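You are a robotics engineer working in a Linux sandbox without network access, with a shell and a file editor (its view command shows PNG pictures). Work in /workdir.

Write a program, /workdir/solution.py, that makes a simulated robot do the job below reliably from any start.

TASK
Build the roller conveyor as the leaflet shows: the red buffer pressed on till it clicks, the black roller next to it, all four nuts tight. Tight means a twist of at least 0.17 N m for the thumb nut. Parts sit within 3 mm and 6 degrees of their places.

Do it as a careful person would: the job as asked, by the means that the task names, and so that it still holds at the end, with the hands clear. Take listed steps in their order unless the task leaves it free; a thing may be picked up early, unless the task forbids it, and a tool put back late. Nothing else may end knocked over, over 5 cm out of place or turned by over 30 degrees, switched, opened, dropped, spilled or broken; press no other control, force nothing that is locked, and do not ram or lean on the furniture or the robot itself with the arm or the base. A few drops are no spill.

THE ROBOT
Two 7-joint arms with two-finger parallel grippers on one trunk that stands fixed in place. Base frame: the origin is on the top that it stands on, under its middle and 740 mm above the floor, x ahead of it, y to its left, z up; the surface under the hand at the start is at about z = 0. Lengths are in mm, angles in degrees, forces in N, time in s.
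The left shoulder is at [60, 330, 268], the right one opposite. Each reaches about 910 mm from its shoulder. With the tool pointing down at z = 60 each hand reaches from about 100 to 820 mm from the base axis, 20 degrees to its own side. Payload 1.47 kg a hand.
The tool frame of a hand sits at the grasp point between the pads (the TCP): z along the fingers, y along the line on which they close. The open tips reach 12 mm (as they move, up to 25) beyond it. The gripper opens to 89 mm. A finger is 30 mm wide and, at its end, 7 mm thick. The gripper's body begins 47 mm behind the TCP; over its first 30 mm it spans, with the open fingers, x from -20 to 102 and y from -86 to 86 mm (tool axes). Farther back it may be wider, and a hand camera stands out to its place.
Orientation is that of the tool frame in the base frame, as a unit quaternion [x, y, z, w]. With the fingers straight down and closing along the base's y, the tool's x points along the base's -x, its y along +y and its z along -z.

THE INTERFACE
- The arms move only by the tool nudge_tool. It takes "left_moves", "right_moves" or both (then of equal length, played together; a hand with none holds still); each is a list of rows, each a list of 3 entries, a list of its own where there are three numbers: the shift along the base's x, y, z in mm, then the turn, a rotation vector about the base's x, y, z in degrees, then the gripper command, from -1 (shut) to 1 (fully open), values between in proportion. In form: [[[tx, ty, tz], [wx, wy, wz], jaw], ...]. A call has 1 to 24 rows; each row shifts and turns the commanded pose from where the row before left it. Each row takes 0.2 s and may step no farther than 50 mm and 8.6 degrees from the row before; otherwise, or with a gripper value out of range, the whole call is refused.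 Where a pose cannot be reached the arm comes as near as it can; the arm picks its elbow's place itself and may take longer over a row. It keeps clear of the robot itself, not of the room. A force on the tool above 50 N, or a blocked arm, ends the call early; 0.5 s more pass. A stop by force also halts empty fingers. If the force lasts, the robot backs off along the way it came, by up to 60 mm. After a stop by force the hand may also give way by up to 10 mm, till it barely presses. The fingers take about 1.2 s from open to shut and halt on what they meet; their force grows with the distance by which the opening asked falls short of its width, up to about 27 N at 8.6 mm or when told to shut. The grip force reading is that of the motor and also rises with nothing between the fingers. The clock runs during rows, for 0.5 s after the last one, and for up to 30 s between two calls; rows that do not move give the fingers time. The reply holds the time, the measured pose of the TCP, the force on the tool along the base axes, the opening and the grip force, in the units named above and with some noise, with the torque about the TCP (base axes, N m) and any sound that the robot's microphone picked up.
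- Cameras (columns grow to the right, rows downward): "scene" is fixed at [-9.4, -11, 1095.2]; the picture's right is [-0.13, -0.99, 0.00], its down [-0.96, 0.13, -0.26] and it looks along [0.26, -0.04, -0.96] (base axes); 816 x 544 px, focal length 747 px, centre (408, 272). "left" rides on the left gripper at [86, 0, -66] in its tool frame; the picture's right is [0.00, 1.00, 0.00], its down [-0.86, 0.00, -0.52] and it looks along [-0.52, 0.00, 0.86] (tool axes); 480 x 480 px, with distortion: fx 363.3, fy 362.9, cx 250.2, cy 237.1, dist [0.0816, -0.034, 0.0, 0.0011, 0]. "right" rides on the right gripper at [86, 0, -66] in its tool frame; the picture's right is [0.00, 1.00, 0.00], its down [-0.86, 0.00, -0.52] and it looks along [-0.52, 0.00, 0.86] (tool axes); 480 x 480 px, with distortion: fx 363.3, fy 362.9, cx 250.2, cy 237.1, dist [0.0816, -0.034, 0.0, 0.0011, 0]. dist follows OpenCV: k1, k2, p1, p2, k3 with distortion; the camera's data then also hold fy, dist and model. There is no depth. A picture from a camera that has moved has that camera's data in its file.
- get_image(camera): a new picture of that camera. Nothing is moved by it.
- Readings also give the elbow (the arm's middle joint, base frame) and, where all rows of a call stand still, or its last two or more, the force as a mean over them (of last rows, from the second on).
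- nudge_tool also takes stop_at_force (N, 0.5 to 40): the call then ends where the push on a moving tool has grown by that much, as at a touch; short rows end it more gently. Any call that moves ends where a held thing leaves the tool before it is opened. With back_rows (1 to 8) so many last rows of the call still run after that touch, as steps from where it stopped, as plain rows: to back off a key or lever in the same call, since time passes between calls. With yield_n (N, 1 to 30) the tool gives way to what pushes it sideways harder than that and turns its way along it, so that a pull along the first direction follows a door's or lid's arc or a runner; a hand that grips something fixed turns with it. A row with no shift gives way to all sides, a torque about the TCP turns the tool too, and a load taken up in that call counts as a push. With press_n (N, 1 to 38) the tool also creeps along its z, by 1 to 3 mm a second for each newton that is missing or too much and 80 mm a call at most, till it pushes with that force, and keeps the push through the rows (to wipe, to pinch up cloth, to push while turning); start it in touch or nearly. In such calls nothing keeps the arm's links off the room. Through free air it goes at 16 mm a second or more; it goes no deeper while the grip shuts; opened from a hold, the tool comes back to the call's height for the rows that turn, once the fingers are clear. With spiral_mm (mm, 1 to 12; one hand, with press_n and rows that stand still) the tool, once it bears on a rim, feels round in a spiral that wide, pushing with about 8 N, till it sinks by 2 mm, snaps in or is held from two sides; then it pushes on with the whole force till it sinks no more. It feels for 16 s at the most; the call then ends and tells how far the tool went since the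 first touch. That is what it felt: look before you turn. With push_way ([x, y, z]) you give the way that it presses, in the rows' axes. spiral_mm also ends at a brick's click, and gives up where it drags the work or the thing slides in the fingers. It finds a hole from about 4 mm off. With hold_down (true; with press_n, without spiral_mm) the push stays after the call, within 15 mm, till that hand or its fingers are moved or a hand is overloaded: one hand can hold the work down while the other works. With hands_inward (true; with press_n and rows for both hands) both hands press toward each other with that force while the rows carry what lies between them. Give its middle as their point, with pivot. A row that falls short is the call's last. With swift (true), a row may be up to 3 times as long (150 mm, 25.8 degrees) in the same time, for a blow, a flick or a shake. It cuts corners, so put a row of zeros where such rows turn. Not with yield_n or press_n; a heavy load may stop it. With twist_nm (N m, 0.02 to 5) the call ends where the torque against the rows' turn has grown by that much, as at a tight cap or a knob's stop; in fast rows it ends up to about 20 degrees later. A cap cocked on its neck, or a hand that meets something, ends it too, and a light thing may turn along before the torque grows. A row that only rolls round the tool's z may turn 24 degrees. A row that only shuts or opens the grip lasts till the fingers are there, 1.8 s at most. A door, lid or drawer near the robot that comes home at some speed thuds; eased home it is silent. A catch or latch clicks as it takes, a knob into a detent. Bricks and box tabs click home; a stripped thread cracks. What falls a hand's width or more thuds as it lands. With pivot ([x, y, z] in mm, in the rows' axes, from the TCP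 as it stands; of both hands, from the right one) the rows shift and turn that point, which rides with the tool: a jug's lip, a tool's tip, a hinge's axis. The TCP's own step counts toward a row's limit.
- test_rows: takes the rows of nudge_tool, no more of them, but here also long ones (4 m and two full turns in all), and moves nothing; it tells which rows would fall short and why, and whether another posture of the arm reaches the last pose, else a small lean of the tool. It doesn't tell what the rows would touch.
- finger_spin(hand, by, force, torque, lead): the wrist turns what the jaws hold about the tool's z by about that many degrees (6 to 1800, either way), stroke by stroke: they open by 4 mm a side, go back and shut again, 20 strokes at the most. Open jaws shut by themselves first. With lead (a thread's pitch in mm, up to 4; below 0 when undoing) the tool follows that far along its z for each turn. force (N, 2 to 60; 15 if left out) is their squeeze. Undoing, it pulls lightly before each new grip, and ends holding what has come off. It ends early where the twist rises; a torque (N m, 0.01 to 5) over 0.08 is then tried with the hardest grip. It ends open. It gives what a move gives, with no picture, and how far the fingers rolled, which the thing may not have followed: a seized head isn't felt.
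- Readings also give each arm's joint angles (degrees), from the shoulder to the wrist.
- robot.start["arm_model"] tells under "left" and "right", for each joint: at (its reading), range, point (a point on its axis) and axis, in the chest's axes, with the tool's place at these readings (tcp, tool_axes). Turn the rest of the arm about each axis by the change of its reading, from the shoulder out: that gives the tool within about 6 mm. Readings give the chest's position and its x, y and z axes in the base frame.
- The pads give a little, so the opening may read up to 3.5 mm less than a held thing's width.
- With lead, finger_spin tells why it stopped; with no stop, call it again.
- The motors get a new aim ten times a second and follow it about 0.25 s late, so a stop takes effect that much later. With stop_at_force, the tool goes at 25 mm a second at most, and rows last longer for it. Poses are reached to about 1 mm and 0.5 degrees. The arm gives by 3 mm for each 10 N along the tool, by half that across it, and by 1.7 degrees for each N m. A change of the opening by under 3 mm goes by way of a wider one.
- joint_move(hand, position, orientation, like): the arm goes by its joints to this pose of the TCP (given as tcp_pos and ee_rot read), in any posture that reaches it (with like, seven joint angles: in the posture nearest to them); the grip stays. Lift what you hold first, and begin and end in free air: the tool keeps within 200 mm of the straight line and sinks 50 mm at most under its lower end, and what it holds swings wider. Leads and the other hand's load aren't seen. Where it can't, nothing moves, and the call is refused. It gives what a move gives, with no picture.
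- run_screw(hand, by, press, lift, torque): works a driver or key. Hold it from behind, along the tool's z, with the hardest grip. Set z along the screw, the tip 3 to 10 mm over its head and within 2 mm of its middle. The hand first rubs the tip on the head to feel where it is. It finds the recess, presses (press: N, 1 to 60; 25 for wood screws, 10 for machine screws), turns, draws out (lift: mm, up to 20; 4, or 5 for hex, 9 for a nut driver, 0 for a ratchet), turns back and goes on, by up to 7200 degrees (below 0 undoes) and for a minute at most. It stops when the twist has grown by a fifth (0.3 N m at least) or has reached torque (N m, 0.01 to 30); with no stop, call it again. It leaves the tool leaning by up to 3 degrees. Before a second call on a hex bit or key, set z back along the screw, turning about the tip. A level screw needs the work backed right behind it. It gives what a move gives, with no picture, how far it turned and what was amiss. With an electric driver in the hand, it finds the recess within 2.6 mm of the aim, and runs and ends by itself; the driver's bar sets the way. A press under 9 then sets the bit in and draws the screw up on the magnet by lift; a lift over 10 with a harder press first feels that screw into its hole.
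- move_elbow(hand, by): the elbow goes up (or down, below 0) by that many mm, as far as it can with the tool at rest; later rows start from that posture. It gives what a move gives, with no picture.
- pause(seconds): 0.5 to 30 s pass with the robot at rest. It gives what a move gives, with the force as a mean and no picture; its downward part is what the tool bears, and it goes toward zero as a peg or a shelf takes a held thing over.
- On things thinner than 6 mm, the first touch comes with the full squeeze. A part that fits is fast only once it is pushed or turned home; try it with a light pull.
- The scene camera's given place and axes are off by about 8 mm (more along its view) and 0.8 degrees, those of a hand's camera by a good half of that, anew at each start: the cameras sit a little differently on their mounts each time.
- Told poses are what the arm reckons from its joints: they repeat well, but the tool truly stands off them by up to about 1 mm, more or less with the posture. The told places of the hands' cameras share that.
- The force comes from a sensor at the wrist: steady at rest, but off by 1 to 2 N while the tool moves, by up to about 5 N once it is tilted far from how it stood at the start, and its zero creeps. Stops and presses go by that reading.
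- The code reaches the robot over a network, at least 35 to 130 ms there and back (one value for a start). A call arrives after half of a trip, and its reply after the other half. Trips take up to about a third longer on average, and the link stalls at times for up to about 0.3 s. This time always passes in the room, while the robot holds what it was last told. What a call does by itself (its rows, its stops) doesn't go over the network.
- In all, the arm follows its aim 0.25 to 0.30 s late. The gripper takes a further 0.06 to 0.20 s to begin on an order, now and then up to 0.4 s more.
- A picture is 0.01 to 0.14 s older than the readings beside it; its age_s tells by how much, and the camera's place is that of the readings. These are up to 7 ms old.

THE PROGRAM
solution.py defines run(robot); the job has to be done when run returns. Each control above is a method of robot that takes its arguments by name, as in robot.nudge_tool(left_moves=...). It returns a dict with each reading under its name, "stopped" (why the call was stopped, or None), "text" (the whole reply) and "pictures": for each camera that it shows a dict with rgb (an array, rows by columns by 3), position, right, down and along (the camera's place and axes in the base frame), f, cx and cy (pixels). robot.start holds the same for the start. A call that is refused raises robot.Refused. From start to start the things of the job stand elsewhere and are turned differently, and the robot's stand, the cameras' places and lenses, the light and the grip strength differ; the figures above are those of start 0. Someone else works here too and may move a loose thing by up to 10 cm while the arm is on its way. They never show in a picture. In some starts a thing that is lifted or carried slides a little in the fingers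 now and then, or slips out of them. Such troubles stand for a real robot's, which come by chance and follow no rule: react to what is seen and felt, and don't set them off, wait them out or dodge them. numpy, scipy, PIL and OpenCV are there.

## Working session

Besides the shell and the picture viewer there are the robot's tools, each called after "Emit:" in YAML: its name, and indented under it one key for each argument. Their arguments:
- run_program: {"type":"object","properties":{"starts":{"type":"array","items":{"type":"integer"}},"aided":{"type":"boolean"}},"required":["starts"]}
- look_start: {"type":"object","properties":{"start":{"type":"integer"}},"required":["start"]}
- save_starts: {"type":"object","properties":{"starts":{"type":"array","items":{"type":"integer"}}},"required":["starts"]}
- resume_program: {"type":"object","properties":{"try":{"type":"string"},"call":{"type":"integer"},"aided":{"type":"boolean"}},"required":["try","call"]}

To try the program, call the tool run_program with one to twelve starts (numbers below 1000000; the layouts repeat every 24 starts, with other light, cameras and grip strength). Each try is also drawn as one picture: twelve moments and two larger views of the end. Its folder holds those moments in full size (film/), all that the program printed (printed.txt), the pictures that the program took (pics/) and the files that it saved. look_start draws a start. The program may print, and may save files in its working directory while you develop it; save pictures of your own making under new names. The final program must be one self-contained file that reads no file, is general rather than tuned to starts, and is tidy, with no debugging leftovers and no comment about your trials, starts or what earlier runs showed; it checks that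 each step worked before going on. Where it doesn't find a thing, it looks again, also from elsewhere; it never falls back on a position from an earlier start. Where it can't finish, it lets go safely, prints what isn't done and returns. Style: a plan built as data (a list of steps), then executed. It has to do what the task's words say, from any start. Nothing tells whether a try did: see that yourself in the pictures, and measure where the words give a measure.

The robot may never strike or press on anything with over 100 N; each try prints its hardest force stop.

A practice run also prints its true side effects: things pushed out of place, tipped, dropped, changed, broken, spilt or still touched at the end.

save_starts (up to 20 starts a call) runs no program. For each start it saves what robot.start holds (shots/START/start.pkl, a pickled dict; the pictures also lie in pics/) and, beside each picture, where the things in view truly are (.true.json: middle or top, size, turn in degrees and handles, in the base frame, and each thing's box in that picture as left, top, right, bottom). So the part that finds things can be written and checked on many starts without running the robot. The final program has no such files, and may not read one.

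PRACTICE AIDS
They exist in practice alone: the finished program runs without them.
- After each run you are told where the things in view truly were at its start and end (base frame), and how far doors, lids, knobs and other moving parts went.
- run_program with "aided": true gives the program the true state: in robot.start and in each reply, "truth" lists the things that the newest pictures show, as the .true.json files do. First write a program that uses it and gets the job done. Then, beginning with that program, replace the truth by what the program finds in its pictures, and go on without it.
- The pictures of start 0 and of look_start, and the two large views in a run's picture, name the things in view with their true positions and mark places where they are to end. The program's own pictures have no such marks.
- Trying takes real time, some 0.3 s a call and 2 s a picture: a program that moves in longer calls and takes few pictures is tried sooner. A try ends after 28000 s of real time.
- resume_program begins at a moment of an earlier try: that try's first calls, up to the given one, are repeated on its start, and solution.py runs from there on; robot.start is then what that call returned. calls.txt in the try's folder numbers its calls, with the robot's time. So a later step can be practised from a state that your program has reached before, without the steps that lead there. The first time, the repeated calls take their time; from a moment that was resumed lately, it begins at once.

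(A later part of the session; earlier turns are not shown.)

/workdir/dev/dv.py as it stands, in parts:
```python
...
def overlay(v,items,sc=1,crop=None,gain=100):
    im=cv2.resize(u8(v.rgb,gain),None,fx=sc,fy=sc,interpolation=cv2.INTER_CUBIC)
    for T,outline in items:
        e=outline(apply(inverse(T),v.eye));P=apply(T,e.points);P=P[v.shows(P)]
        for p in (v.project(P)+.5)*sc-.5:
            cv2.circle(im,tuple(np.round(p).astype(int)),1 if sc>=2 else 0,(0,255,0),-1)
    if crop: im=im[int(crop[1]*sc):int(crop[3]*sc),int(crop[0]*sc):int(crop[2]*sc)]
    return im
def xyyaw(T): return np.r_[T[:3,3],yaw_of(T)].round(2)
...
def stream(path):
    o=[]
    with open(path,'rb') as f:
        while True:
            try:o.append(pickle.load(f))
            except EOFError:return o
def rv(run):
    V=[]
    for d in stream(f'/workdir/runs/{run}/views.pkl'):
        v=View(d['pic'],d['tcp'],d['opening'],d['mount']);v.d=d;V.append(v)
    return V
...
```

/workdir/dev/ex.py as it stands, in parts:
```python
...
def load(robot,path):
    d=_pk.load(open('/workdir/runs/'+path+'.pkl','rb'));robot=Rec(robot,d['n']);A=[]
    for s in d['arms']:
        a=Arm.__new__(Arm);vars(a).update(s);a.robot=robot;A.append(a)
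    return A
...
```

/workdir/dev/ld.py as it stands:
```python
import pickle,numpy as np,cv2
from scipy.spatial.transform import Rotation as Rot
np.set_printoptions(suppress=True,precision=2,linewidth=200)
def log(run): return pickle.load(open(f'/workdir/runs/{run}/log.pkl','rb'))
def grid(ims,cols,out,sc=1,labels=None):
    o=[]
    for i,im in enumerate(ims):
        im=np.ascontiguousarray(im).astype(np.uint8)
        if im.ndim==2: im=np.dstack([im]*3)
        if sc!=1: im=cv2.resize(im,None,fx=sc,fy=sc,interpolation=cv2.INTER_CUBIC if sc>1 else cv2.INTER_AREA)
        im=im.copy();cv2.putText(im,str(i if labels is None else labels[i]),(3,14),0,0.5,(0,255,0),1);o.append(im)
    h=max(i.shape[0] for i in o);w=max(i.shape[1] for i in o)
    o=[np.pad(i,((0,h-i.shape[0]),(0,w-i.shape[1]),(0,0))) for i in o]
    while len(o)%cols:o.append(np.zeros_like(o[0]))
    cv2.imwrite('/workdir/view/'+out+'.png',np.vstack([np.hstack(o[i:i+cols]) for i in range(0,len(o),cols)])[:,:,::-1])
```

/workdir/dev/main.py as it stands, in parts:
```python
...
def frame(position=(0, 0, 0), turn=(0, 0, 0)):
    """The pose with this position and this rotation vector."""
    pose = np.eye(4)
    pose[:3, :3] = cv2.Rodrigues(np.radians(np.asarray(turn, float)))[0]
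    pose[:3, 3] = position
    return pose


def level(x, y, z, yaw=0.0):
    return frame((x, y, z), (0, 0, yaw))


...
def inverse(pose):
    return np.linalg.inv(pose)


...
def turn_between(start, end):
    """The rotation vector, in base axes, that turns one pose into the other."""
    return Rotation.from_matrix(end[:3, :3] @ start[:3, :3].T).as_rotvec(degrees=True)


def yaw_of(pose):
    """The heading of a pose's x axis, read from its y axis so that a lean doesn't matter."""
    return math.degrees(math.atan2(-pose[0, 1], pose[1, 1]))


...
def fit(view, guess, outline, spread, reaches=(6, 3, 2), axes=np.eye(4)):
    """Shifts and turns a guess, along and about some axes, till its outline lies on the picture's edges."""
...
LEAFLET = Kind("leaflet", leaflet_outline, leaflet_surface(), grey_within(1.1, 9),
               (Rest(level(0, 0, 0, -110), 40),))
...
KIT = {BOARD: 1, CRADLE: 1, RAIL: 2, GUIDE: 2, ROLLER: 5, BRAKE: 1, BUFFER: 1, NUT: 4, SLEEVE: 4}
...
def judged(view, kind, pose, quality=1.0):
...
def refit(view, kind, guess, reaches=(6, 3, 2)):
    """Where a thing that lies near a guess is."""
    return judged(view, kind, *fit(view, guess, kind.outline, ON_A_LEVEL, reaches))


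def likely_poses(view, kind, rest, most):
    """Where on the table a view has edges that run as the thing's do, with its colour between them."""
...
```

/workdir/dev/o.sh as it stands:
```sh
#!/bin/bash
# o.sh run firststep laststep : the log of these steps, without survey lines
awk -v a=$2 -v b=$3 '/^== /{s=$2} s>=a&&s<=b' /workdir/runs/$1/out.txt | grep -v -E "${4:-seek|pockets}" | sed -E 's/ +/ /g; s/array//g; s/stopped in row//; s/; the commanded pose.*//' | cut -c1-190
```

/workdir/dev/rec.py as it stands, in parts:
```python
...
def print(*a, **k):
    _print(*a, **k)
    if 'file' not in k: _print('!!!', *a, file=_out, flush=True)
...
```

```bash
cd /workdir && dev/o.sh 017_start37 12 12 | head -12; dev/o.sh 017_start37 21 24; python3 - <<'E'
import sys;sys.path.insert(0,'dev')
from dv import *
C=stream('runs/017_start37/calls.pkl')
for n,k,r in C:
    if 402<=r['n']<=452 and n!='get_image':
        q=r.get('left_ee_rot');
        y=None
        if q: 
            T=np.eye(4);T[:3,:3]=Rotation.from_quat(q).as_matrix();y=round(yaw_of(T)%360)
        if len(k.get('left_moves',[]))==1: continue
        print(r['n'],n[:6],len(k.get('left_moves',[])),r.get('clock'),r.get('left_tcp_pos'),y,r.get('left_opening'),r.get('left_finger_force'),r.get('left_contact_force',[0,0,0])[2],r.get('left_moment',[0,0,0])[2],r.get('left_joint angles',[0]*7)[6],(r.get('stopped') or '')[:40])
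E
```

```text
== 12 steel roller 3 of 5 call 204 clock 372.7 wall 547
 grasp None
 way out [40. 0. 0.]
 grasp None
 grasp ('black roller', ([ 245.55, -259.39, 35. , 164.36]), 0.0)
 v45 refit black roller [ 245.7 -258.38 18. 164.4 ] d [0.2 1. ] [0.69 0.86 1. ]
 hold [ 246.3 -258.4 35.1 164.13] 19.2 [-0.1 -0.2 0.1]
 v46 refit roller cradle [ 246.38 -277.85 0. 73.44] d [1.2 1.6] [0.51 0.77 1. ]
!!! steel roller 3 of 5: the roller cradle didn't slide as it should
 grasp ('steel roller', ([ 240.36, -299.16, 35. , 163.44]), 0.0)
 v50 refit steel roller [ 239.65 -298.48 18. 163.39] d [-0.7 0.7] [0.56 0.84 1. ]
 hold [ 239.5 -298.7 34.7 163.45] 19.2 [-0.1 0. 0.1]
== 21 thumb nut 1 on its stud call 391 clock 692.9 wall 985
 grasp ('thumb nut', ([244.64, 272.2 , 36.5 , 115.92]), 0.0)
 v87 refit thumb nut [243.73 271.92 17. 27.95] d [-0.9 -0.3] [0.73 0.7 1. ]
 hold [243.8 272.2 36.2 117.74] 24.0 [ 0.5 -0.3 0.4]
 v88 held [ 0.15 -0. 19.2 ] -> [ 0.21 0.06 19.2 ] [-0. -0.04 -0. ] [0.61 0.79 1. ] 24.0
 lower True off [-0.04 0.31 0. ] 0.15 F [ 0.2 -1.4 -1. ] goal [348.04 162.89 107.2 120. ]
 v89 refit thumb nut [348.1 162.64 88. 30. ] d [ 0. -0.] [0.58 0.76 1. ]
== 22 thumb nut 1 tight call 405 clock 715.3 wall 1021
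 STOP 433  4 (left hand): the torque grew by the amount asked
 STOP 435 the twist at the wrist rose to the torque asked for
== 23 thumb nut 2 on its stud call 437 clock 816.6 wall 1205
 grasp ('thumb nut', ([245.95, 388.47, 36.5 , 115.92]), 0.0)
 v90 refit thumb nut [245.34 388.25 17. 30.08] d [-0.6 -0.2] [0.56 0.64 1. ]
 hold [245.2 388.8 36. 120. ] 24.0 [ 0.5 -0.5 0.5]
 v91 held [ 0.53 -0. 19. ] -> [ 0.7 0.07 19. ] [ 0. 0.19 -0. ] [0.65 0.83 1. ] 24.0
 lower True off [0.55 0.04 0.5 ] 0.1 F [ 0.9 -0.1 0.6] goal [347.85 -72.74 107. 120. ]
 v92 refit thumb nut [348.25 -72.79 88. 30. ] d [0.1 0.5] [0.3 0.88 1. ]
== 24 thumb nut 2 tight call 454 clock 844.8 wall 1245
!!! thumb nut 2 tight: the left arm was stopped (out of reach)
!!! thumb nut 2 tight: the left arm was stopped (out of reach)
!!! thumb nut 2 tight: the left arm was stopped (out of reach)
 STOP 506  5 (left hand): the torque grew by the amount asked
 STOP 508 the twist at the wrist rose to the torque asked for
402 nudge_ 6 712.0 [348.0, 163.2, 107.2] 120 24.0 28.0 -1.0 0.0 17.7 stopped in row 6 (left hand): the force 
404 nudge_ 5 715.3 [347.6, 163.3, 157.4] 120 31.6 0.0 0.2 0.01 15.7 
406 nudge_ 20 720.1 [348.0, 163.2, 157.3] 285 31.6 0.1 0.3 0.0 159.3 
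407 nudge_ 12 723.2 [348.1, 163.3, 104.0] 285 31.6 0.2 0.3 0.01 158.2 
409 nudge_ 11 727.8 [347.9, 163.1, 104.4] 21 23.2 16.2 4.4 0.03 -78.8 
410 nudge_ 14 732.1 [348.4, 162.9, 103.2] 285 32.4 0.0 0.4 0.0 159.3 
412 nudge_ 11 737.2 [348.3, 163.0, 102.6] 21 23.2 16.9 1.6 0.03 -78.2 
413 nudge_ 14 741.2 [348.3, 162.9, 103.6] 285 32.4 0.1 0.4 0.01 159.8 
415 nudge_ 11 745.6 [348.0, 163.1, 102.8] 21 23.6 21.0 1.3 0.03 -77.7 
416 nudge_ 13 749.2 [348.2, 162.5, 103.4] 285 31.6 0.1 0.2 0.01 160.2 
418 nudge_ 11 754.2 [348.5, 162.9, 102.3] 21 24.0 21.3 2.8 0.03 -77.9 
419 nudge_ 14 758.5 [348.0, 161.8, 104.1] 285 31.6 0.0 0.4 0.01 160.9 
421 nudge_ 11 764.0 [347.9, 162.8, 102.9] 21 23.2 16.4 2.4 0.03 -77.5 
422 nudge_ 14 768.3 [348.1, 162.1, 104.2] 285 32.4 0.1 0.6 0.0 161.3 
424 nudge_ 11 772.9 [348.9, 163.2, 102.8] 21 23.2 20.9 3.1 0.02 -77.6 
425 nudge_ 14 777.0 [347.8, 161.5, 104.0] 285 32.4 0.0 0.5 0.0 162.1 
427 nudge_ 11 781.9 [348.4, 163.0, 103.3] 21 23.2 20.9 1.3 0.02 -77.0 
428 nudge_ 13 785.5 [346.7, 161.0, 103.7] 285 31.6 0.0 0.5 0.0 163.0 
430 nudge_ 11 790.4 [348.7, 163.1, 103.1] 21 23.2 20.3 0.5 0.0 -76.8 
431 nudge_ 13 794.3 [346.4, 160.3, 103.5] 285 31.6 0.0 0.3 0.0 162.8 
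433 nudge_ 11 797.4 [346.8, 160.9, 103.6] 237 24.0 21.9 0.3 -0.05 121.8 stopped in row 4 (left hand): the torque
434 nudge_ 6 799.5 [348.3, 163.2, 104.1] 150 32.0 0.0 0.5 0.0 44.6 
435 finger 0 813.9 [348.8, 162.8, 103.8] 169 36.4 0.0 0.8 0.0 57.7 the twist at the wrist rose to the torqu
437 nudge_ 5 816.6 [348.5, 162.6, 154.1] 169 31.6 0.1 0.0 0.0 56.2 
438 test_r 3 None None None None None 0 0 0 
439 nudge_ 12 820.1 [245.6, 388.3, 86.5] 116 33.6 0.1 0.4 0.0 -30.6 
441 nudge_ 12 823.3 [245.2, 388.9, 36.0] 120 33.6 0.1 0.5 0.01 -29.0 
443 nudge_ 4 826.2 [244.8, 388.2, 56.0] 120 24.0 27.7 0.1 0.0 -28.5 
444 nudge_ 24 832.2 [347.4, -72.3, 126.8] 120 24.0 28.4 -0.1 0.0 20.4 
446 nudge_ 4 833.9 [347.5, -71.9, 115.9] 120 24.0 28.5 -0.1 0.01 21.1 
447 nudge_ 4 835.3 [347.3, -73.0, 115.6] 120 24.0 27.7 0.0 0.0 21.3 
448 nudge_ 4 836.8 [347.6, -73.0, 115.6] 120 24.0 28.2 0.4 0.01 21.4 
449 nudge_ 4 838.2 [348.4, -72.2, 116.0] 120 24.0 27.5 0.3 0.01 21.1 
450 nudge_ 4 839.7 [347.4, -72.7, 115.8] 120 24.0 28.0 0.2 0.0 21.1 
451 nudge_ 6 841.8 [348.4, -72.7, 107.5] 120 23.6 27.8 0.6 0.0 21.7 stopped in row 6 (left hand): the force 
```

```bash
cd /workdir && grep -c finger_spin runs/*/calls.txt | grep -v ':0'; for r in runs/00[5-9]* runs/01[0-4]*; do grep -B1 finger_spin $r/calls.txt | tr '\n' ';' | cut -c1-400; echo; done | grep .; grep -n finger_spin dev/e*.py | cut -c1-200; python3 - <<'E'
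import sys;sys.path.insert(0,'dev')
from dv import *
C=stream('runs/017_start37/calls.pkl')
for n,k,r in C:
    if r['n'] in (435,): print(r['text'])
    if r['n'] in (210,211,212): print(n,k.get('stop_at_force'),r.get('text','')[:700])
E
```

```text
runs/011_start21/calls.txt:1
runs/014_start21/calls.txt:2
runs/017_start37/calls.txt:4
305 467.4 s get_image;306 516.8 s finger_spin;
305 467.4 s get_image;306 516.8 s finger_spin;--;318 553.2 s nudge_tool;319 589.7 s finger_spin;
dev/e3.py:33:    a.read(a.robot.finger_spin(hand='left',by=720,lead=1.0,torque=0.25));st(a,'spin');P(extra(a));a.look('spun')
dev/e6.py:11:    a.read(a.robot.finger_spin(hand='left',by=720,lead=1.0,torque=0.25));st(a,'spin');mo(a);P(extra(a));a.look('spun')
nudge_tool 25 clock: 383.0
left_tcp_pos: [249.7, 560.0, 279.8]
left_ee_rot: [0.965, -0.261, -0.001, 0.002]
left_contact_force: [0.0, -0.2, 0.3]
left_moment: [0.02, 0.0, 0.0]
left_opening: 28.0
left_finger_force: 0.1
left_joint angles: [62.8, -99.8, -38.3, 130.6, -58.2, 134.3, -8.3]
left_elbow: [-46.1, 607.9, 259.0]
right_tcp_pos: [251.6, -258.2, 35.1]
right_ee_rot: [0.99, -0.14, -0.002, 0.002]
right_contact_force: [1.1, 2.1, 0.0]
right_moment: [0.07, 0.02, -0.14]
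right_opening: 19.2
right_finger_force: 28.3
right_joint angles: [47.1, -33.8, -42.6, 179.4, -41.9, 34.6, 62.3]
right_elbow: [-3.1, -450.0, 533.0]
right joints allow a turn about the tool's z of: [120.0, -260.0]
chest position: [0.1, 0.2, 268.1]

nudge_tool None clock: 384.3
left_tcp_pos: [249.8, 559.9, 279.8]
left_ee_rot: [0.965, -0.261, -0.001, 0.002]
left_contact_force: [0.0, 0.0, 0.2]
left_mean force: [0.02, -0.09, 0.22]
left_moment: [-0.01, -0.01, 0.0]
left_opening: 28.0
left_finger_force: 0.1
left_joint angles: [62.8, -99.8, -38.3, 130.6, -58.2, 134.3, -8.3]
left_elbow: [-46.1, 607.9, 259.0]
right_tcp_pos: [251.5, -258.3, 35.0]
right_ee_rot: [0.991, -0.136, 0.0, -0.002]
right_contact_force: [-0.2, -0.2, 0.1]
right_mean force: [0.14, 0.46, 0.1]
right_moment: [0.01, -0.04, -0.01]
right_opening: 27.2
right_finger_force: 0.0
right_joint angles: [46.6, -34.2, -42.9, 179.7, -42.4, 34.3, 61.7]
right_elbow: [-5.2, -451.0, 532.0]
right joints allow a t
nudge_tool None clock: 385.9
left_tcp_pos: [249.8, 559.9, 279.9]
left_ee_rot: [0.965, -0.261, -0.001, 0.002]
left_contact_force: [0.1, 0.1, 0.4]
left_mean force: [0.09, 0.1, 0.36]
left_moment: [-0.02, 0.01, 0.0]
left_opening: 28.0
left_finger_force: 0.0
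left_joint angles: [62.8, -99.8, -38.3, 130.6, -58.2, 134.3, -8.3]
left_elbow: [-46.1, 607.9, 259.0]
right_tcp_pos: [251.3, -258.4, 85.1]
right_ee_rot: [0.991, -0.136, 0.0, -0.002]
right_contact_force: [-0.1, 0.1, -0.2]
right_mean force: [-0.48, -0.22, 0.21]
right_moment: [-0.03, -0.01, -0.01]
right_opening: 27.2
right_finger_force: 0.1
right_joint angles: [45.7, -51.9, -36.0, 177.6, -34.8, 53.7, 59.4]
right_elbow: [-61.1, -497.9, 482.1]
right joints allow a
clock: 813.9
left_tcp_pos: [348.8, 162.8, 103.8]
left_ee_rot: [0.995, -0.1, -0.001, 0.0]
left_contact_force: [0.3, 0.3, 0.8]
left_mean force: [0.42, 0.21, 0.58]
left_moment: [-0.03, 0.04, 0.0]
left_opening: 36.4
left_finger_force: 0.0
left_joint angles: [102.8, -44.8, -73.2, 150.4, -51.9, 58.9, 57.7]
left_elbow: [152.0, 510.0, 486.8]
right_tcp_pos: [249.3, -560.5, 279.4]
right_ee_rot: [0.966, 0.259, -0.001, -0.001]
right_contact_force: [0.1, 0.1, -0.1]
right_mean force: [-0.05, -0.02, -0.1]
right_moment: [-0.03, 0.02, -0.02]
right_opening: 23.2
right_finger_force: 0.0
right_joint angles: [49.5, -88.9, -44.2, 132.6, -54.3, 121.1, -17.2]
right_elbow: [-102.0, -576.1, 311.0]
chest position: [0.1, 0.2, 268.1]
chest axes: [[1.0, 0.0, 0.0], [0.0, 1.0, 0.0], [0.0, 0.0, 1.0]]
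fingers rolled: 31.0
strokes: 2
stopped: the twist at the wrist rose to the torque asked for
```

```bash
cd /workdir && python3 - <<'E'
import sys;sys.path.insert(0,'dev')
from dv import *
import collections
C=stream('runs/017_start37/calls.pkl')
for n,k,r in C:
    if r['n'] in (210,): print(k,r['stopped'],r['text'][700:],[x for x in r if 'allow' in x])
print([(r['n'],round(r['left_opening']),round(r['right_opening'])) for n,k,r in C if 'allow' in r.get('text','')][:40])
for s in (31,34,42,44,26,37):
  for n,k,r in stream(f'runs/017_start{s}/calls.pkl'):
    if k.get('stop_at_force')==25:
        side='left' if 'left_moves' in k else 'right'
        print(s,r['n'],side,np.sum([m[0] for m in k[side+'_moves']],0).round(),r[side+'_tcp_pos'],r[side+'_contact_force'],r['stopped'])
C=stream('runs/017_start37/calls.pkl')
for n,k,r in C:
    if r['n'] in (455,456,457,458): print(r['n'],n,len(k.get('left_moves',[])),r.get('left_joint angles'),r['text'][-250:])
E
sed -n 1,12p dev/reach.py; python3 - <<'E'
import pickle
d=pickle.load(open('/workdir/shots/0/start.pkl','rb'))
for j in d['arm_model']['left']['joints'] if 'joints' in d['arm_model']['left'] else d['arm_model']['left'].items(): print(j)
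E
```

```text
{'right_moves': [[[5.0, 0.0, 0.0], [0.0, 0.0, 0.0], -1.0], [[5.0, 0.0, 0.0], [0.0, 0.0, 0.0], -1.0], [[5.0, 0.0, 0.0], [0.0, 0.0, 0.0], -1.0], [[5.0, 0.0, 0.0], [0.0, 0.0, 0.0], -1.0], [[5.0, 0.0, 0.0], [0.0, 0.0, 0.0], -1.0], [[5.0, 0.0, 0.0], [0.0, 0.0, 0.0], -1.0], [[5.0, 0.0, 0.0], [0.0, 0.0, 0.0], -1.0], [[5.0, 0.0, 0.0], [0.0, 0.0, 0.0], -1.0], [[0.0, 0.0, 0.0], [0.0, 0.0, 0.0], -1.0], [[0.0, 0.0, 0.0], [0.0, 0.0, 0.0], -1.0]], 'stop_at_force': 25} stopped in row 4 (right hand): the force on the tool changed by as much as was asked; the commanded pose now lies on the row's line, as far along as the tool got chest axes: [[1.0, 0.0, 0.0], [0.0, 1.0, 0.0], [0.0, 0.0, 1.0]]
stopped in row 4 (right hand): the force on the tool changed by as much as was asked; the commanded pose now lies on the row's line, as far along as the tool got ["right joints allow a turn about the tool's z of"]
[(1, 89, 89), (2, 89, 89), (3, 89, 89), (5, 89, 89), (6, 89, 89), (8, 89, 89), (10, 89, 89), (12, 89, 89), (14, 89, 89), (16, 89, 89), (18, 89, 89), (19, 89, 89), (21, 89, 89), (23, 89, 89), (25, 89, 89), (27, 89, 89), (29, 89, 89), (31, 89, 89), (33, 89, 89), (35, 89, 89), (37, 89, 89), (39, 28, 89), (41, 28, 89), (42, 18, 89), (43, 18, 89), (44, 18, 89), (46, 18, 89), (47, 18, 89), (48, 18, 89), (49, 18, 89), (50, 18, 89), (51, 18, 89), (52, 28, 89), (53, 28, 89), (56, 28, 89), (58, 28, 89), (59, 18, 89), (60, 18, 89), (61, 18, 89), (63, 18, 89)]
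31 215 right [20.  0.  0.] [276.3, -255.0, 35.6] [-4.1, -0.9, 2.2] None
31 251 right [-19.   1.   0.] [258.6, -253.8, 35.0] [2.3, 0.2, 0.7] None
31 289 left [95. 55.  0.] [360.4, 331.0, 32.6] [-3.5, -0.7, 2.0] None
31 290 left [0. 0. 0.] [360.5, 331.0, 32.6] [-2.3, -1.2, 0.3] None
34 180 right [30.  0.  0.] [261.0, -250.3, 35.1] [-6.1, -0.5, 3.1] None
34 237 right [-28.   0.   0.] [230.0, -250.1, 35.3] [0.8, -0.5, -0.1] None
42 180 right [60.  0.  0.] [299.9, -233.3, 34.7] [-3.6, -0.2, 1.6] None
42 252 right [-59.  -0.   0.] [240.2, -232.7, 34.3] [1.4, -0.6, 0.5] None
42 283 left [100.   0.   0.] [362.4, 320.2, 33.2] [-3.2, 0.6, 1.3] None
37 210 right [40.  0.  0.] [251.6, -258.2, 35.1] [1.1, 2.1, 0.0] stopped in row 4 (right hand): the force on the tool changed by as much as was asked; the commanded pose now lies on the row's line, as far along as the tool got
37 245 right [30.  0.  0.] [281.2, -258.6, 35.2] [-1.9, -0.5, 0.5] None
37 318 right [-35.   0.   0.] [244.2, -258.2, 35.6] [2.6, 0.8, 0.5] None
37 516 left [50.  0.  0.] [341.2, 352.8, 32.6] [-1.7, -0.5, 1.0] None
37 618 left [-49.  -0.   0.] [246.8, 330.6, 33.8] [2.1, 0.6, 0.6] None
455 nudge_tool 20 [175.0, -19.4, -116.2, 117.2, -21.0, 55.6, 174.8] gles: [49.5, -88.9, -44.2, 132.6, -54.3, 121.0, -17.2]
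right_elbow: [-102.1, -576.0, 312.1]
left joints allow a turn about the tool's z of: [360.0, 0.0]
chest position: [0.1, 0.2, 268.1]
chest axes: [[1.0, 0.0, 0.0], [0.0, 1.0, 0.0], [0.0, 0.0, 1.0]]
456 nudge_tool 12 [175.6, -20.6, -117.1, 118.5, -22.7, 53.8, 175.6] gles: [49.5, -88.9, -44.2, 132.6, -54.3, 121.0, -17.2]
right_elbow: [-102.0, -576.1, 310.9]
left joints allow a turn about the tool's z of: [360.0, 0.0]
chest position: [0.1, 0.2, 268.1]
chest axes: [[1.0, 0.0, 0.0], [0.0, 1.0, 0.0], [0.0, 0.0, 1.0]]
457 nudge_tool 1 [175.1, -20.6, -116.8, 118.7, -22.2, 53.5, 175.2] gles: [49.5, -88.9, -44.2, 132.6, -54.3, 121.0, -17.2]
right_elbow: [-102.0, -576.1, 310.9]
left joints allow a turn about the tool's z of: [360.0, 0.0]
chest position: [0.1, 0.2, 268.1]
chest axes: [[1.0, 0.0, 0.0], [0.0, 1.0, 0.0], [0.0, 0.0, 1.0]]
458 nudge_tool 5 [169.8, -15.7, -111.0, 115.0, -16.3, 59.9, 171.2] gles: [49.5, -88.9, -44.2, 132.6, -54.3, 121.0, -17.2]
right_elbow: [-102.1, -576.0, 311.9]
left joints allow a turn about the tool's z of: [360.0, 0.0]
chest position: [0.1, 0.2, 268.1]
chest axes: [[1.0, 0.0, 0.0], [0.0, 1.0, 0.0], [0.0, 0.0, 1.0]]
import pickle,re,sys
from collections import defaultdict
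r=pickle.load(open(f'/workdir/runs/{sys.argv[1]}/res.pkl','rb'));o=defaultdict(list);why=defaultdict(int)
for k,t in r.items():
    m=re.search(r'short by ([\d.]+)',t)
    o[k[:3]].append(f"{k[3]}:"+('ok' if 'every' in t else (m.group(1)[:-2] if m else '?')+('' if 'no clear' in t else '*')))
    why[re.sub(r'[\d.]+','#',t)]+=1
for k,v in o.items():print(k,' '.join(v))
for k,v in why.items():print(v,k)
('at', [60.31, -24.78, -21.77, 115.56, -9.02, 87.77, -139.16])
('range', [[-175.0, 175.0], [-116.0, 118.0], [-175.0, 175.0], [-3.0, 181.0], [-175.0, 175.0], [-95.0, 178.0], [-175.0, 175.0]])
('point', [[60.0, 330.0, 0.0], [60.0, 330.0, 0.0], [-0.8, 436.7, 266.1], [38.0, 407.9, 286.5], [307.5, 191.7, 349.1], [307.5, 191.7, 349.1], [365.1, 142.3, 251.9]])
('axis', [[0.0, 0.0, -1.0], [0.8687, 0.4954, 0.0], [0.2077, -0.3641, -0.9079], [0.6399, 0.7526, -0.1555], [-0.7571, 0.6521, 0.0406], [0.6526, 0.7577, 0.0012], [0.0005, -0.002, 1.0]])
('slides', [False, False, False, False, False, False, False])
('tcp', [365.0, 142.6, 102.2])
('tool_axes', [[-1.0, -0.0018, 0.0005], [-0.0018, 1.0, 0.002], [-0.0005, 0.002, -1.0]])
```

```bash
cd /workdir/dev && cat > t7.py <<'E'
from dv import *
V=rv('017_start31')
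T=level(501.8,231.4,0,-90)
grid([overlay(V[i],[(T,LEAFLET.outline)],0.9) for i in (13,14,15)],3,'a')
for i in (13,14,15):
    print(V[i].eye)
    for g in likely_poses(V[i],LEAFLET,LEAFLET.rests[0],8):
        s=refit(V[i],LEAFLET,g);print(i,xyyaw(g),xyyaw(s.pose),np.round(s[1:],2))
E
python3 t7.py
```

```text
[ 276.7  -241.13  431.53]
13 [ 407.5  -230.5     0.    -88.18] [ 407.94 -236.25    0.    -88.33] [0.05 0.21 0.79]
13 [404.   -90.5    0.   -88.18] [403.6  -87.58   0.   -88.34] [0.4  0.29 0.58]
13 [ 460.   -188.5     0.    -88.18] [ 459.52 -193.49    0.    -88.49] [0.06 0.23 0.49]
13 [453.   -48.5    0.   -88.18] [455.67 -46.05   0.   -88.51] [0.37 0.34 0.33]
13 [ 404.   -125.5     0.    -88.18] [ 404.69 -125.48    0.    -88.34] [0.   0.26 0.65]
13 [505.5  46.    0.  -90. ] [502.48  45.08   0.   -90.04] [0.92 0.46 0.12]
13 [ 404.   -171.      0.    -88.18] [ 406.01 -170.94    0.    -88.34] [0.   0.23 0.73]
13 [ 407.5  -199.      0.    -88.18] [ 406.83 -199.02    0.    -88.33] [0.   0.22 0.77]
[332.32  28.96 431.32]
14 [502.  67.   0. -90.] [501.8  66.9   0.  -90. ] [0.02 0.63 0.57]
14 [505.5   35.5    0.   -91.82] [505.59  41.28   0.   -91.31] [0.48 0.65 0.55]
14 [509.   109.     0.   -86.36] [507.53 112.36   0.   -87.3 ] [0.46 0.64 0.49]
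14 [579.    -3.     0.   -88.18] [582.02   4.39   0.   -89.9 ] [0.37 0.93 0.12]
14 [502.   231.5    0.   -88.18] [501.79 231.45   0.   -90.  ] [0.79 0.74 0.36]
14 [568.5   14.5    0.   -84.55] [567.56  13.92   0.   -84.74] [0.15 0.77 0.2 ]
14 [579.    88.     0.   -88.18] [578.77  87.13   0.   -88.76] [0.31 0.93 0.14]
14 [505.5  130.     0.   -84.55] [505.35 132.67   0.   -86.35] [0.31 0.64 0.47]
[276.94 239.21 431.31]
15 [502.    47.21   0.   -91.82] [502.16  45.32   0.   -90.01] [0.92 0.72 0.16]
15 [502.   222.21   0.   -88.18] [502.13 229.52   0.   -89.98] [0.38 0.43 0.26]
15 [502.   166.21   0.   -88.18] [502.15 166.21   0.   -89.99] [0.   0.48 0.23]
15 [502.   180.21   0.   -88.18] [502.17 180.21   0.   -90.  ] [0.   0.46 0.24]
15 [502.   155.71   0.   -90.  ] [502.17 155.71   0.   -90.  ] [0.   0.49 0.22]
15 [502.   190.71   0.   -88.18] [502.14 190.71   0.   -89.99] [0.   0.45 0.25]
15 [502.   243.21   0.   -88.18] [502.12 254.36   0.   -89.98] [0.36 0.37 0.26]
15 [502.   134.71   0.   -90.  ] [502.15 134.71   0.   -89.99] [0.   0.52 0.21]
```

View /workdir/view/a.png

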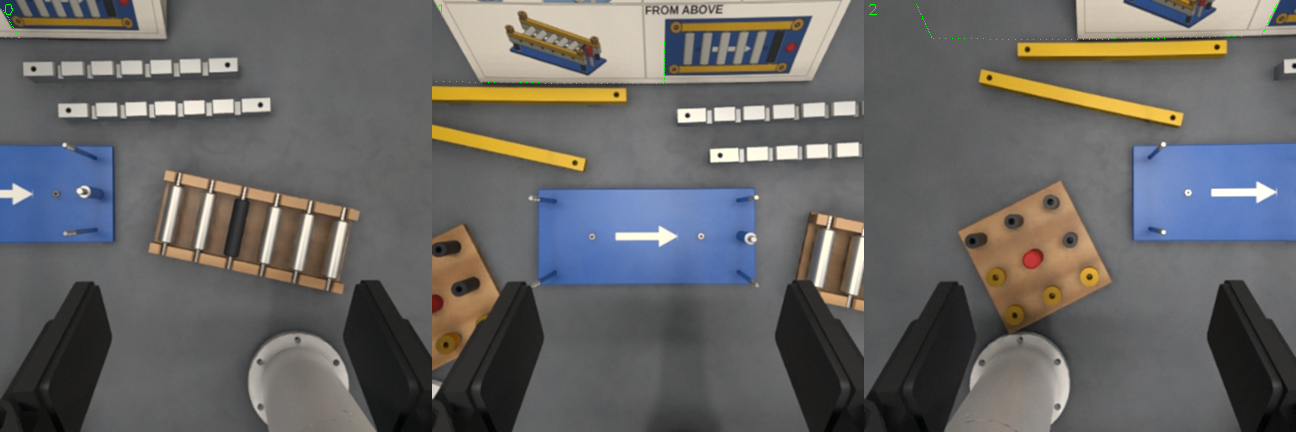

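```bash
cd /workdir && dev/o.sh 017_start44 8 9 'pockets|seek (leaf|peg|roller|guide)' | head -30;  python3 - <<'E'
import sys;sys.path.insert(0,'dev')
from dv import *
C=stream('runs/017_start44/calls.pkl')
for n,k,r in C:
    if r.get('stopped') and r['n']>95 and 'right_tcp_pos' in r: print(r['n'],r['right_tcp_pos'],r['right_contact_force'],r['right_moment'],r['right_joint angles'],r['stopped'][:150])
E
```

```text
== 8 side rail 1 of 2 call 102 clock 192.4 wall 278
 grasp ('side rail', ([447.76, -51.22, 29. , -90.6 ]), 0.0)
 v28 refit side rail [445.01 -91.22 11. 90.15] d [-2.3 -0. ] [0. 0.74 0.92]
!!! side rail 1 of 2: the side rail isn't where it was
 seek side rail [29, 30, 31] [[481.9, -150.7, 11.0, 89.7], [397.7, -117.9, 11.0, 83.9]] missing 0
 grasp ('side rail', ([ 482.09, -110.67, 29. , -90.3 ]), 0.0)
 v32 refit side rail [ 482.77 -150.43 11. 89.65] d [0.9 0.2] [0.86 0.93 0.95]
!!! side rail 1 of 2: the right arm was stopped ( 10 (right hand): the force on the tool changed by as much as was asked
 seek side rail [33, 34, 35] [[397.8, -117.9, 11.0, 83.9], [481.9, -150.6, 11.0, 89.7]] missing 0
 grasp ('side rail', ([ 482.11, -110.65, 29. , -90.29]), 0.0)
 v36 refit side rail [ 482.95 -150.27 11. 89.67] d [1. 0.4] [0.98 0.89 0.95]
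!!! side rail 1 of 2: the right arm was stopped ( 11 (right hand): the force on the tool changed by as much as was asked
 STOP 137  6 (right hand): the arm was blocked (arm near the robot's body)
!!! side rail 1 of 2: the right arm was stopped ( 6 (right hand): the arm was blocked (arm near the robot's body)
!!! Not done: side rail 1 of 2; side rail 2 of 2; steel roller 1 of 5; steel roller 2 of 5; steel roller 3 of 5; steel roller 4 of 5; steel roller 5 of 5; roller cradle back in its place; bl
END clock 288.3 wall 403
99 [249.6, -559.6, 278.7] [-0.6, 0.2, 0.1] [-0.04, -0.1, -0.01] [65.8, -102.3, -36.6, 130.4, -59.0, 137.2, -6.1] stopped in row 3 (left hand): the force on the tool changed by as much as was asked; the commanded pose now lies on the row's line, as far along as th
118 [484.1, -110.7, 44.1] [-0.4, 0.4, -0.1] [-0.07, -0.07, -0.02] [71.2, 26.0, -44.1, 125.6, 29.2, 38.7, -83.1] stopped in row 10 (right hand): the force on the tool changed by as much as was asked; the commanded pose now lies on the row's line, as far along as 
130 [483.7, -109.7, 41.0] [-0.6, 0.7, -0.6] [-0.12, -0.09, -0.02] [-1.6, 21.9, 29.0, 126.2, -18.0, 36.0, -49.3] stopped in row 11 (right hand): the force on the tool changed by as much as was asked; the commanded pose now lies on the row's line, as far along as 
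137 [239.3, 217.6, 320.0] [-1.0, 1.6, -0.5] [-0.15, -0.07, -0.16] [-38.1, -41.8, 96.5, 90.1, 13.9, 69.9, 62.9] stopped in row 6 (right hand): the arm was blocked (arm near the robot's body); the commanded pose is now the measured one
```

```bash
cd /workdir && python3 - <<'E'
import sys;sys.path.insert(0,'dev')
from dv import *
for s in (37,31):
  C=stream(f'runs/017_start{s}/calls.pkl')
  for n,k,r in C:
    for side in ('left','right'):
      m=k.get(side+'_moves')
      if n=='nudge_tool' and m and len(m)==1 and m[0][2]==-1 : print(s,r['n'],side[0],np.round(r[side+'_tcp_pos']).astype(int),np.round(r[side+'_joint angles']).astype(int),np.round(r[side+'_elbow']).astype(int))
  if s==37:print([ (r['n'],np.round(r['left_joint angles'][:3]).astype(int).tolist()) for n,k,r in C if n=='finger_spin'])
  break
for s in range(0,24,4):
    d=pickle.load(open(f'shots/{s}/start.pkl','rb'));print(d['left_tcp_pos'],d['left_joint angles'],d['right_tcp_pos'],d['right_joint angles'],d['chest position'])
E
```

```text
37 42 l [292 295  45] [ 65 -55 -74 170 -68  59 -10] [  9 563 446]
37 59 l [338 318  45] [ 72 -50 -81 162 -67  56 -15] [ 40 555 462]
37 74 l [315 363  45] [ 60 -73 -82 164 -78  76 -20] [-33 598 359]
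37 89 l [292 410  45] [ 47 -83 -83 166 -82  85 -30] [-99 578 309]
37 101 l [256 -73  45] [ 175  -39 -110  130  -54   48   41] [262 297 484]
37 102 l [256 -74  45] [ 175  -39 -110  130  -54   48   41] [263 297 483]
37 111 r [404 -47  29] [143 -82 -92 127 -85  84   3] [ 323 -463  307]
37 121 r [347  85  67] [168 -76 -91 114 -78  84  10] [ 350 -339  336]
37 122 r [347  86  67] [168 -76 -91 114 -78  84  10] [ 350 -339  336]
37 130 r [471 -77  28] [141 -83 -92 119 -85  84 -12] [ 318 -474  301]
37 150 r [256  86  68] [170 -72 -91 124 -75  80  22] [ 344 -326  357]
37 151 r [256  86  68] [170 -72 -91 124 -75  80  22] [ 344 -326  357]
37 159 r [ 257 -218   34] [ 90 -75 -84 170 -81  76  96] [ 113 -612  349]
37 170 r [302 136  70] [ 97  28 -38 114  24  45  46] [  69 -153  507]
37 171 r [302 136  70] [ 97  28 -38 114  24  45  46] [  69 -153  507]
37 179 r [ 268 -178   34] [ 81 -22 -56 169 -40  29  79] [  91 -417  551]
37 194 r [ 269 -177   36] [ 64 -17 -35 171 -24  26  67] [  67 -385  560]
37 209 r [ 246 -258   35] [ 46 -36 -42 181 -43  36  63] [ -12 -455  528]
37 227 r [ 240 -299   35] [ 51 -66 -73 180 -73  66  68] [ -65 -566  400]
37 244 r [ 251 -258   35] [ 67 -53 -71 176 -68  54  79] [  18 -556  458]
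37 287 r [ 240 -378   36] [ 29 -67 -74 179 -74  68  45] [-146 -504  395]
37 302 r [ 251 -338   35] [ 39 -56 -69 179 -69  56  56] [ -91 -515  446]
37 317 r [ 278 -258   35] [ 60 -32 -58 174 -50  36  68] [  34 -467  531]
37 327 r [ 251 -260   35] [ 55 -40 -56 179 -54  41  69] [   1 -490  512]
37 346 l [268 342  42] [ 54 -95 -84 174 -85  96 -16] [-69 597 246]
37 362 l [418 231  31] [107 -68 -93 143 -79  71 -19] [190 575 375]
37 377 l [472 138  30] [ 131  -64 -100  126  -73   67  -16] [275 496 389]
37 396 l [244 272  36] [ 67 -82 -82 178 -82  83   2] [ -5 617 314]
37 442 l [245 389  36] [ 34 -92 -85 177 -85  92 -29] [-153  538  264]
37 515 l [292 353  33] [ 55 -65 -82 170 -77  67 -20] [-47 576 397]
37 525 l [272 319  36] [ 57 -65 -78 174 -75  66 -13] [-41 576 403]
37 572 l [248 366  37] [ 37 -72 -77 178 -77  73 -27] [-129  536  370]
37 617 l [295 330  34] [ 36 -26 -50 174 -42  30 -37] [  4 421 546]
[(435, [103, -45, -73]), (508, [106, 24, -54]), (565, [79, -42, -44]), (610, [62, 7, 2])]
[365.0, 142.7, 370.1] [60.3, -24.8, -21.8, 115.6, -9.0, 87.8, -139.2] [417.7, -199.9, 315.1] [80.8, -31.6, -47.2, 120.9, -22.9, 82.4, -138.7] [0.1, 0.0, 268.0]
[381.3, 89.5, 343.5] [48.0, -15.2, -9.6, 113.5, -2.6, 81.5, -140.8] [361.2, -151.6, 312.7] [61.7, -28.2, -24.5, 127.0, -11.6, 79.2, -138.0] [0.1, -0.1, 267.9]
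[418.4, 197.5, 313.4] [38.4, -19.6, -15.2, 121.8, -5.2, 77.2, -154.9] [361.2, -150.7, 329.9] [60.5, -27.6, -23.1, 124.0, -10.6, 81.9, -138.7] [-0.1, 0.1, 268.1]
[382.5, 84.3, 382.3] [42.0, -13.1, -4.0, 105.4, -0.9, 87.9, -141.8] [392.6, -244.4, 343.3] [75.9, -40.3, -42.1, 121.5, -25.7, 90.5, -139.0] [0.2, -0.1, 268.2]
[371.9, 122.5, 307.3] [60.9, -22.3, -22.7, 124.0, -8.6, 76.8, -138.3] [427.9, -176.6, 298.7] [82.0, -26.0, -49.1, 120.6, -19.8, 77.8, -139.7] [-0.1, -0.1, 268.0]
[367.4, 137.2, 378.6] [59.9, -23.5, -21.2, 113.3, -8.3, 88.7, -139.4] [402.0, -228.7, 307.4] [77.0, -37.7, -45.1, 125.6, -26.0, 83.8, -138.4] [0.0, -0.2, 268.1]
```

```bash
cd /workdir/dev && cat > t7.py <<'E'
from dv import *
K={k.name:k for k in KIT}
ims=[];lab=[]
for s in (31,37,42,26,34):
    run=f'017_start{s}';V=rv(run)
    for l in stream(f'/workdir/runs/{run}/looks.pkl'):
        if 'roller' in l['kind'] and 'cradle' not in l['kind'] and l['what']=='refit' and l['guess'][2,3]<30:
            k=K[l['kind']];v=V[l['view']]
            R=[refit(v,k,l['guess']@frame((d,0,0)),r) for d,r in ((0,(12,6,3,2)),(0,(6,3,2)),(-3,(6,3,2)),(3,(6,3,2)),(-6,(6,3,2)),(6,(6,3,2)))]
            if R[0].quality<0.55 or max(r.quality for r in R)>R[0].quality+.1:
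              print(s,l['view'],k.name[:5],' '.join('%.1f:%.2f'%((inverse(l['guess'])@r.pose)[0,3],r.quality) for r in R))
              b=max(R,key=lambda r:r.likeness)
              if len(ims)<8 and (s,l['view']) in ((31,51),(31,57),(37,75),(37,55),(37,59),(37,67),(37,63)): ims.append(overlay(v,[(b.pose,k.outline)],2,(190,100,320,370)));lab.append(f"{s}:{l['view']}")
grid(ims,6,'a',1,lab)
E
python3 t7.py
```

```text
31 37 steel 0.6:0.49 0.6:0.53 -2.4:0.29 2.1:0.25 -4.8:0.31 6.0:0.27
31 48 steel 1.6:0.42 0.9:0.34 -2.6:0.25 2.2:0.65 -5.4:0.24 5.2:0.31
31 51 black -1.1:0.23 0.5:0.24 -3.7:0.58 3.2:0.16 -5.9:0.24 5.6:0.19
31 57 black 0.5:0.21 0.2:0.22 -2.8:0.24 3.4:0.32 -5.3:0.10 6.3:0.73
31 61 black -1.0:0.27 0.2:0.28 -3.0:0.10 4.1:0.71 -5.0:0.22 4.1:0.70
37 50 steel 0.9:0.56 0.9:0.64 -2.1:0.39 0.9:0.67 -4.9:0.27 6.0:0.37
37 55 steel 0.6:0.20 -0.2:0.26 -2.2:0.31 2.6:0.67 -5.8:0.19 5.5:0.33
37 59 steel 0.5:0.17 -0.2:0.28 -2.5:0.27 2.7:0.77 -4.8:0.25 5.6:0.30
37 63 steel 0.6:0.20 -0.4:0.27 -2.5:0.32 2.5:0.71 -5.1:0.30 5.5:0.29
37 67 steel 0.1:0.29 -0.1:0.31 -2.0:0.26 2.9:0.72 -4.9:0.27 5.8:0.24
37 73 black -0.5:0.27 -0.5:0.30 -3.4:0.54 2.5:0.19 -5.2:0.27 5.6:0.20
37 75 black -0.8:0.30 0.7:0.28 -3.3:0.25 4.1:0.79 -5.7:0.22 4.1:0.78
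42 51 black -0.6:0.38 -0.5:0.40 -3.1:0.71 2.7:0.25 -3.2:0.64 5.6:0.24
42 53 black -0.0:0.28 -0.1:0.30 -2.4:0.18 3.8:0.65 -6.4:0.25 6.0:0.26
34 37 steel -0.6:0.60 -0.6:0.73 -3.0:0.38 1.9:0.29 -5.1:0.28 5.5:0.17
34 51 black -0.5:0.27 -0.5:0.28 -3.2:0.63 2.6:0.15 -5.3:0.22 5.1:0.19
```

View /workdir/view/a.png

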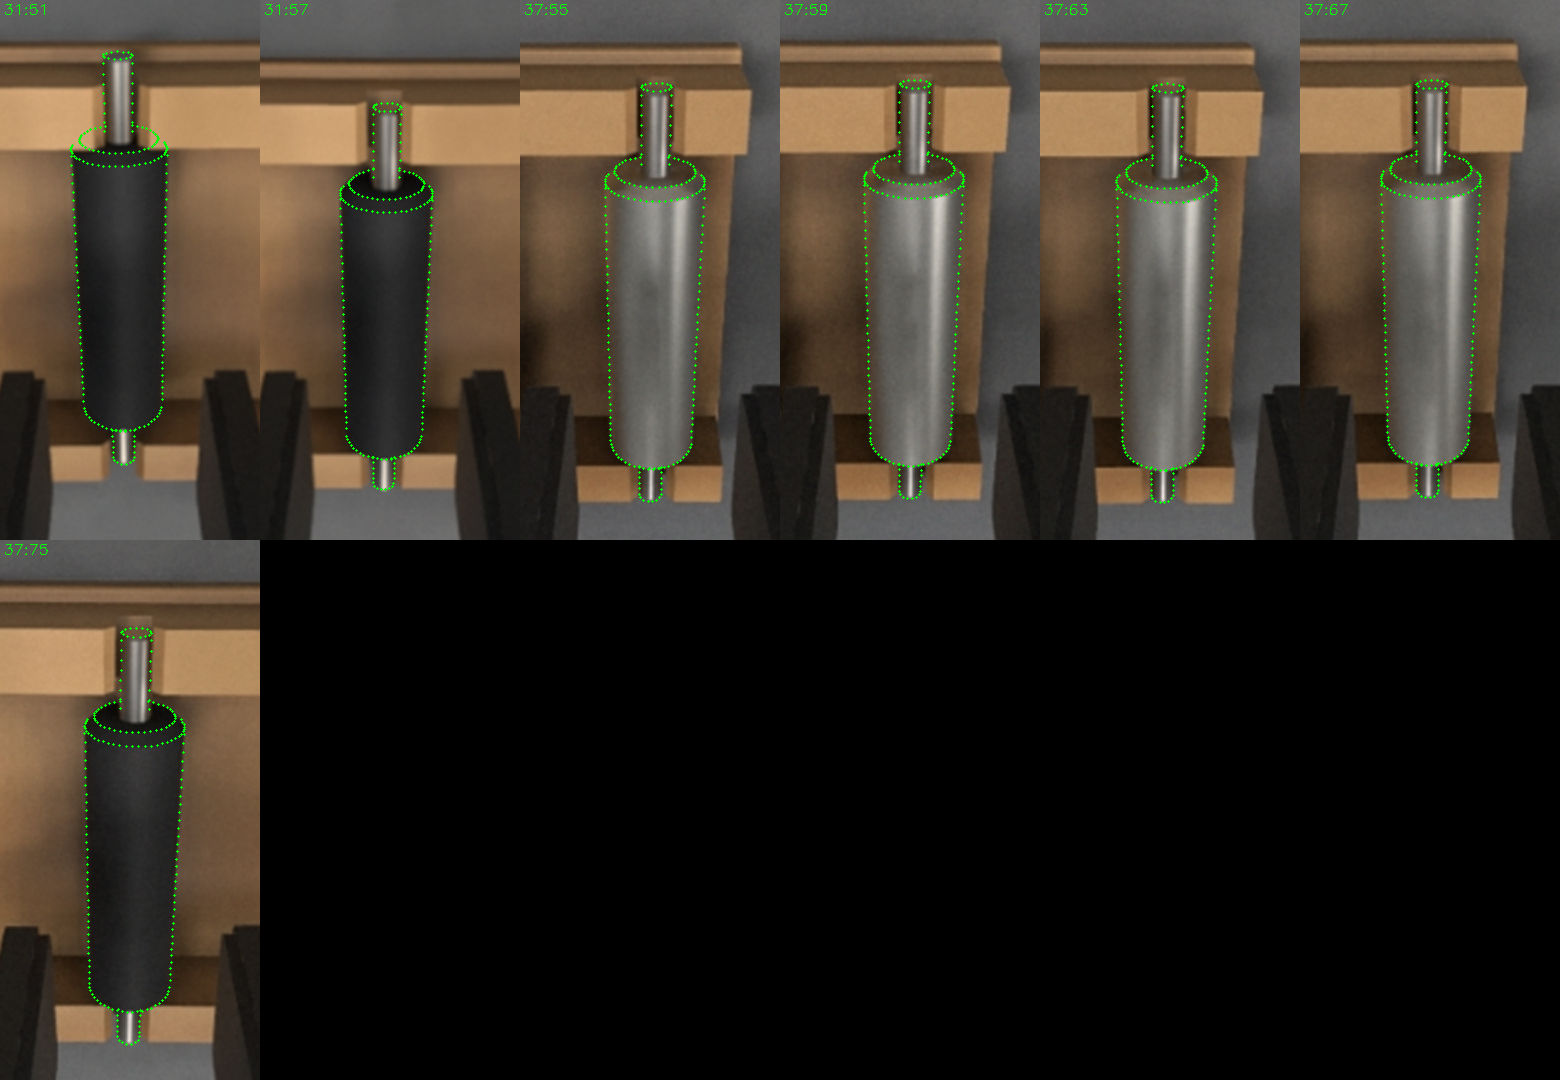

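```bash
cd /workdir/dev && cat > t7.py <<'E'
from dv import *
from collections import defaultdict
K={k.name:k for k in KIT}
O=defaultdict(list)
for s in (31,37,42,26,34,44):
    run=f'017_start{s}';V=rv(run)
    for l in stream(f'/workdir/runs/{run}/looks.pkl'):
        if l['what']=='held':
            k=K[l['kind']];v=V[l['view']];g=l['guess']
            def F(dx,dz,sp):
                return judged(v,k,*fit(v,v.tool@frame((dx,0,dz))@inverse(v.tool)@g,k.outline,sp,(7,3,2),v.tool))
            a=max((F(dx,0,(2,.3,0,0,.3,.1)) for dx in (0,-2.5,2.5,-5,5)),key=lambda r:r.likeness)
            b=max((F(dx,dz,(3,.3,3,0,4,.1)) for dx in (0,-2.5,2.5) for dz in (0,3)),key=lambda r:r.likeness)
            h0=inverse(v.tool)@g
            d=lambda r:np.r_[((inverse(v.tool)@r.pose)-h0)[[0,2],3],turn_between(h0,inverse(v.tool)@r.pose)[1],r.likeness]
            O[k.name].append((s,l['view'],*d(a),*d(b)))
for k,L in O.items():
    A=np.array(L);print(k,len(A),'median',np.median(A[:,2:],0),'sd',A[:,2:].std(0))
    if k in('side rail','guide bar'):print(A)
E
python3 t7.py
```

```text
leg sleeve 24 median [-0.16  0.   -0.78  0.72 -0.45  0.32 -1.01  0.73] sd [0.24 0.   0.16 0.06 0.45 0.41 0.76 0.06]
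side rail 11 median [-0.18  0.    0.01  0.52 -0.13  0.38  0.26  0.7 ] sd [0.27 0.   0.34 0.14 0.22 0.95 0.24 0.05]
[[31.   29.    0.28  0.    0.37  0.53  0.19 -0.88 -0.1   0.81]
 [31.   32.    0.29 -0.    0.57  0.61  0.29 -0.54  0.4   0.71]
 [37.   29.   -0.18  0.   -0.03  0.5  -0.12  0.47  0.25  0.71]
 [37.   32.   -0.17  0.   -0.27  0.52 -0.13  0.49 -0.02  0.76]
 [37.   33.   -0.5  -0.   -0.76  0.36 -0.19  2.99  0.83  0.75]
 [42.   29.   -0.29 -0.    0.01  0.78 -0.25 -0.16  0.01  0.7 ]
 [42.   32.    0.21  0.    0.33  0.78  0.24 -0.23  0.32  0.69]
 [26.   32.   -0.5   0.   -0.04  0.35 -0.44  0.48  0.26  0.69]
 [26.   35.   -0.01  0.    0.15  0.62 -0.03  0.2   0.26  0.66]
 [34.   29.   -0.31  0.    0.05  0.46 -0.23  0.51  0.44  0.64]
 [34.   32.   -0.19  0.   -0.07  0.49 -0.14  0.38  0.21  0.67]]
steel roller 22 median [-0.01  0.   -0.12  0.55  0.27 -0.32  0.14  0.57] sd [0.56 0.   0.26 0.05 0.58 0.32 0.21 0.06]
black roller 4 median [-2.2   0.    0.01  0.59 -0.07 -0.18 -0.46  0.45] sd [3.65 0.   0.25 0.04 2.94 0.91 1.34 0.13]
red buffer 11 median [ 0.01  0.    0.08  0.52 -0.59  0.59  0.5   0.54] sd [0.15 0.   0.16 0.07 0.39 0.43 0.26 0.07]
guide bar 5 median [-0.16  0.   -0.18  0.36 -0.03  1.35  0.36  0.37] sd [1.25 0.   0.19 0.13 1.2  0.36 0.38 0.12]
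[[31.   74.   -0.16  0.    0.14  0.47 -0.03  1.62  1.    0.5 ]
 [37.   82.   -0.3  -0.   -0.31  0.39 -0.22  1.35  0.36  0.42]
 [37.   85.    0.    0.   -0.38  0.33  0.06  1.06  0.13  0.34]
 [42.   63.   -0.39 -0.   -0.18  0.36 -0.26  1.6   0.68  0.37]
 [34.   62.    2.91  0.   -0.04  0.09  2.87  0.66 -0.06  0.14]]
thumb nut 4 median [-0.14  0.    0.06  0.49 -0.03 -0.03  0.06  0.49] sd [0.23 0.   0.13 0.04 0.2  0.11 0.3  0.04]
```

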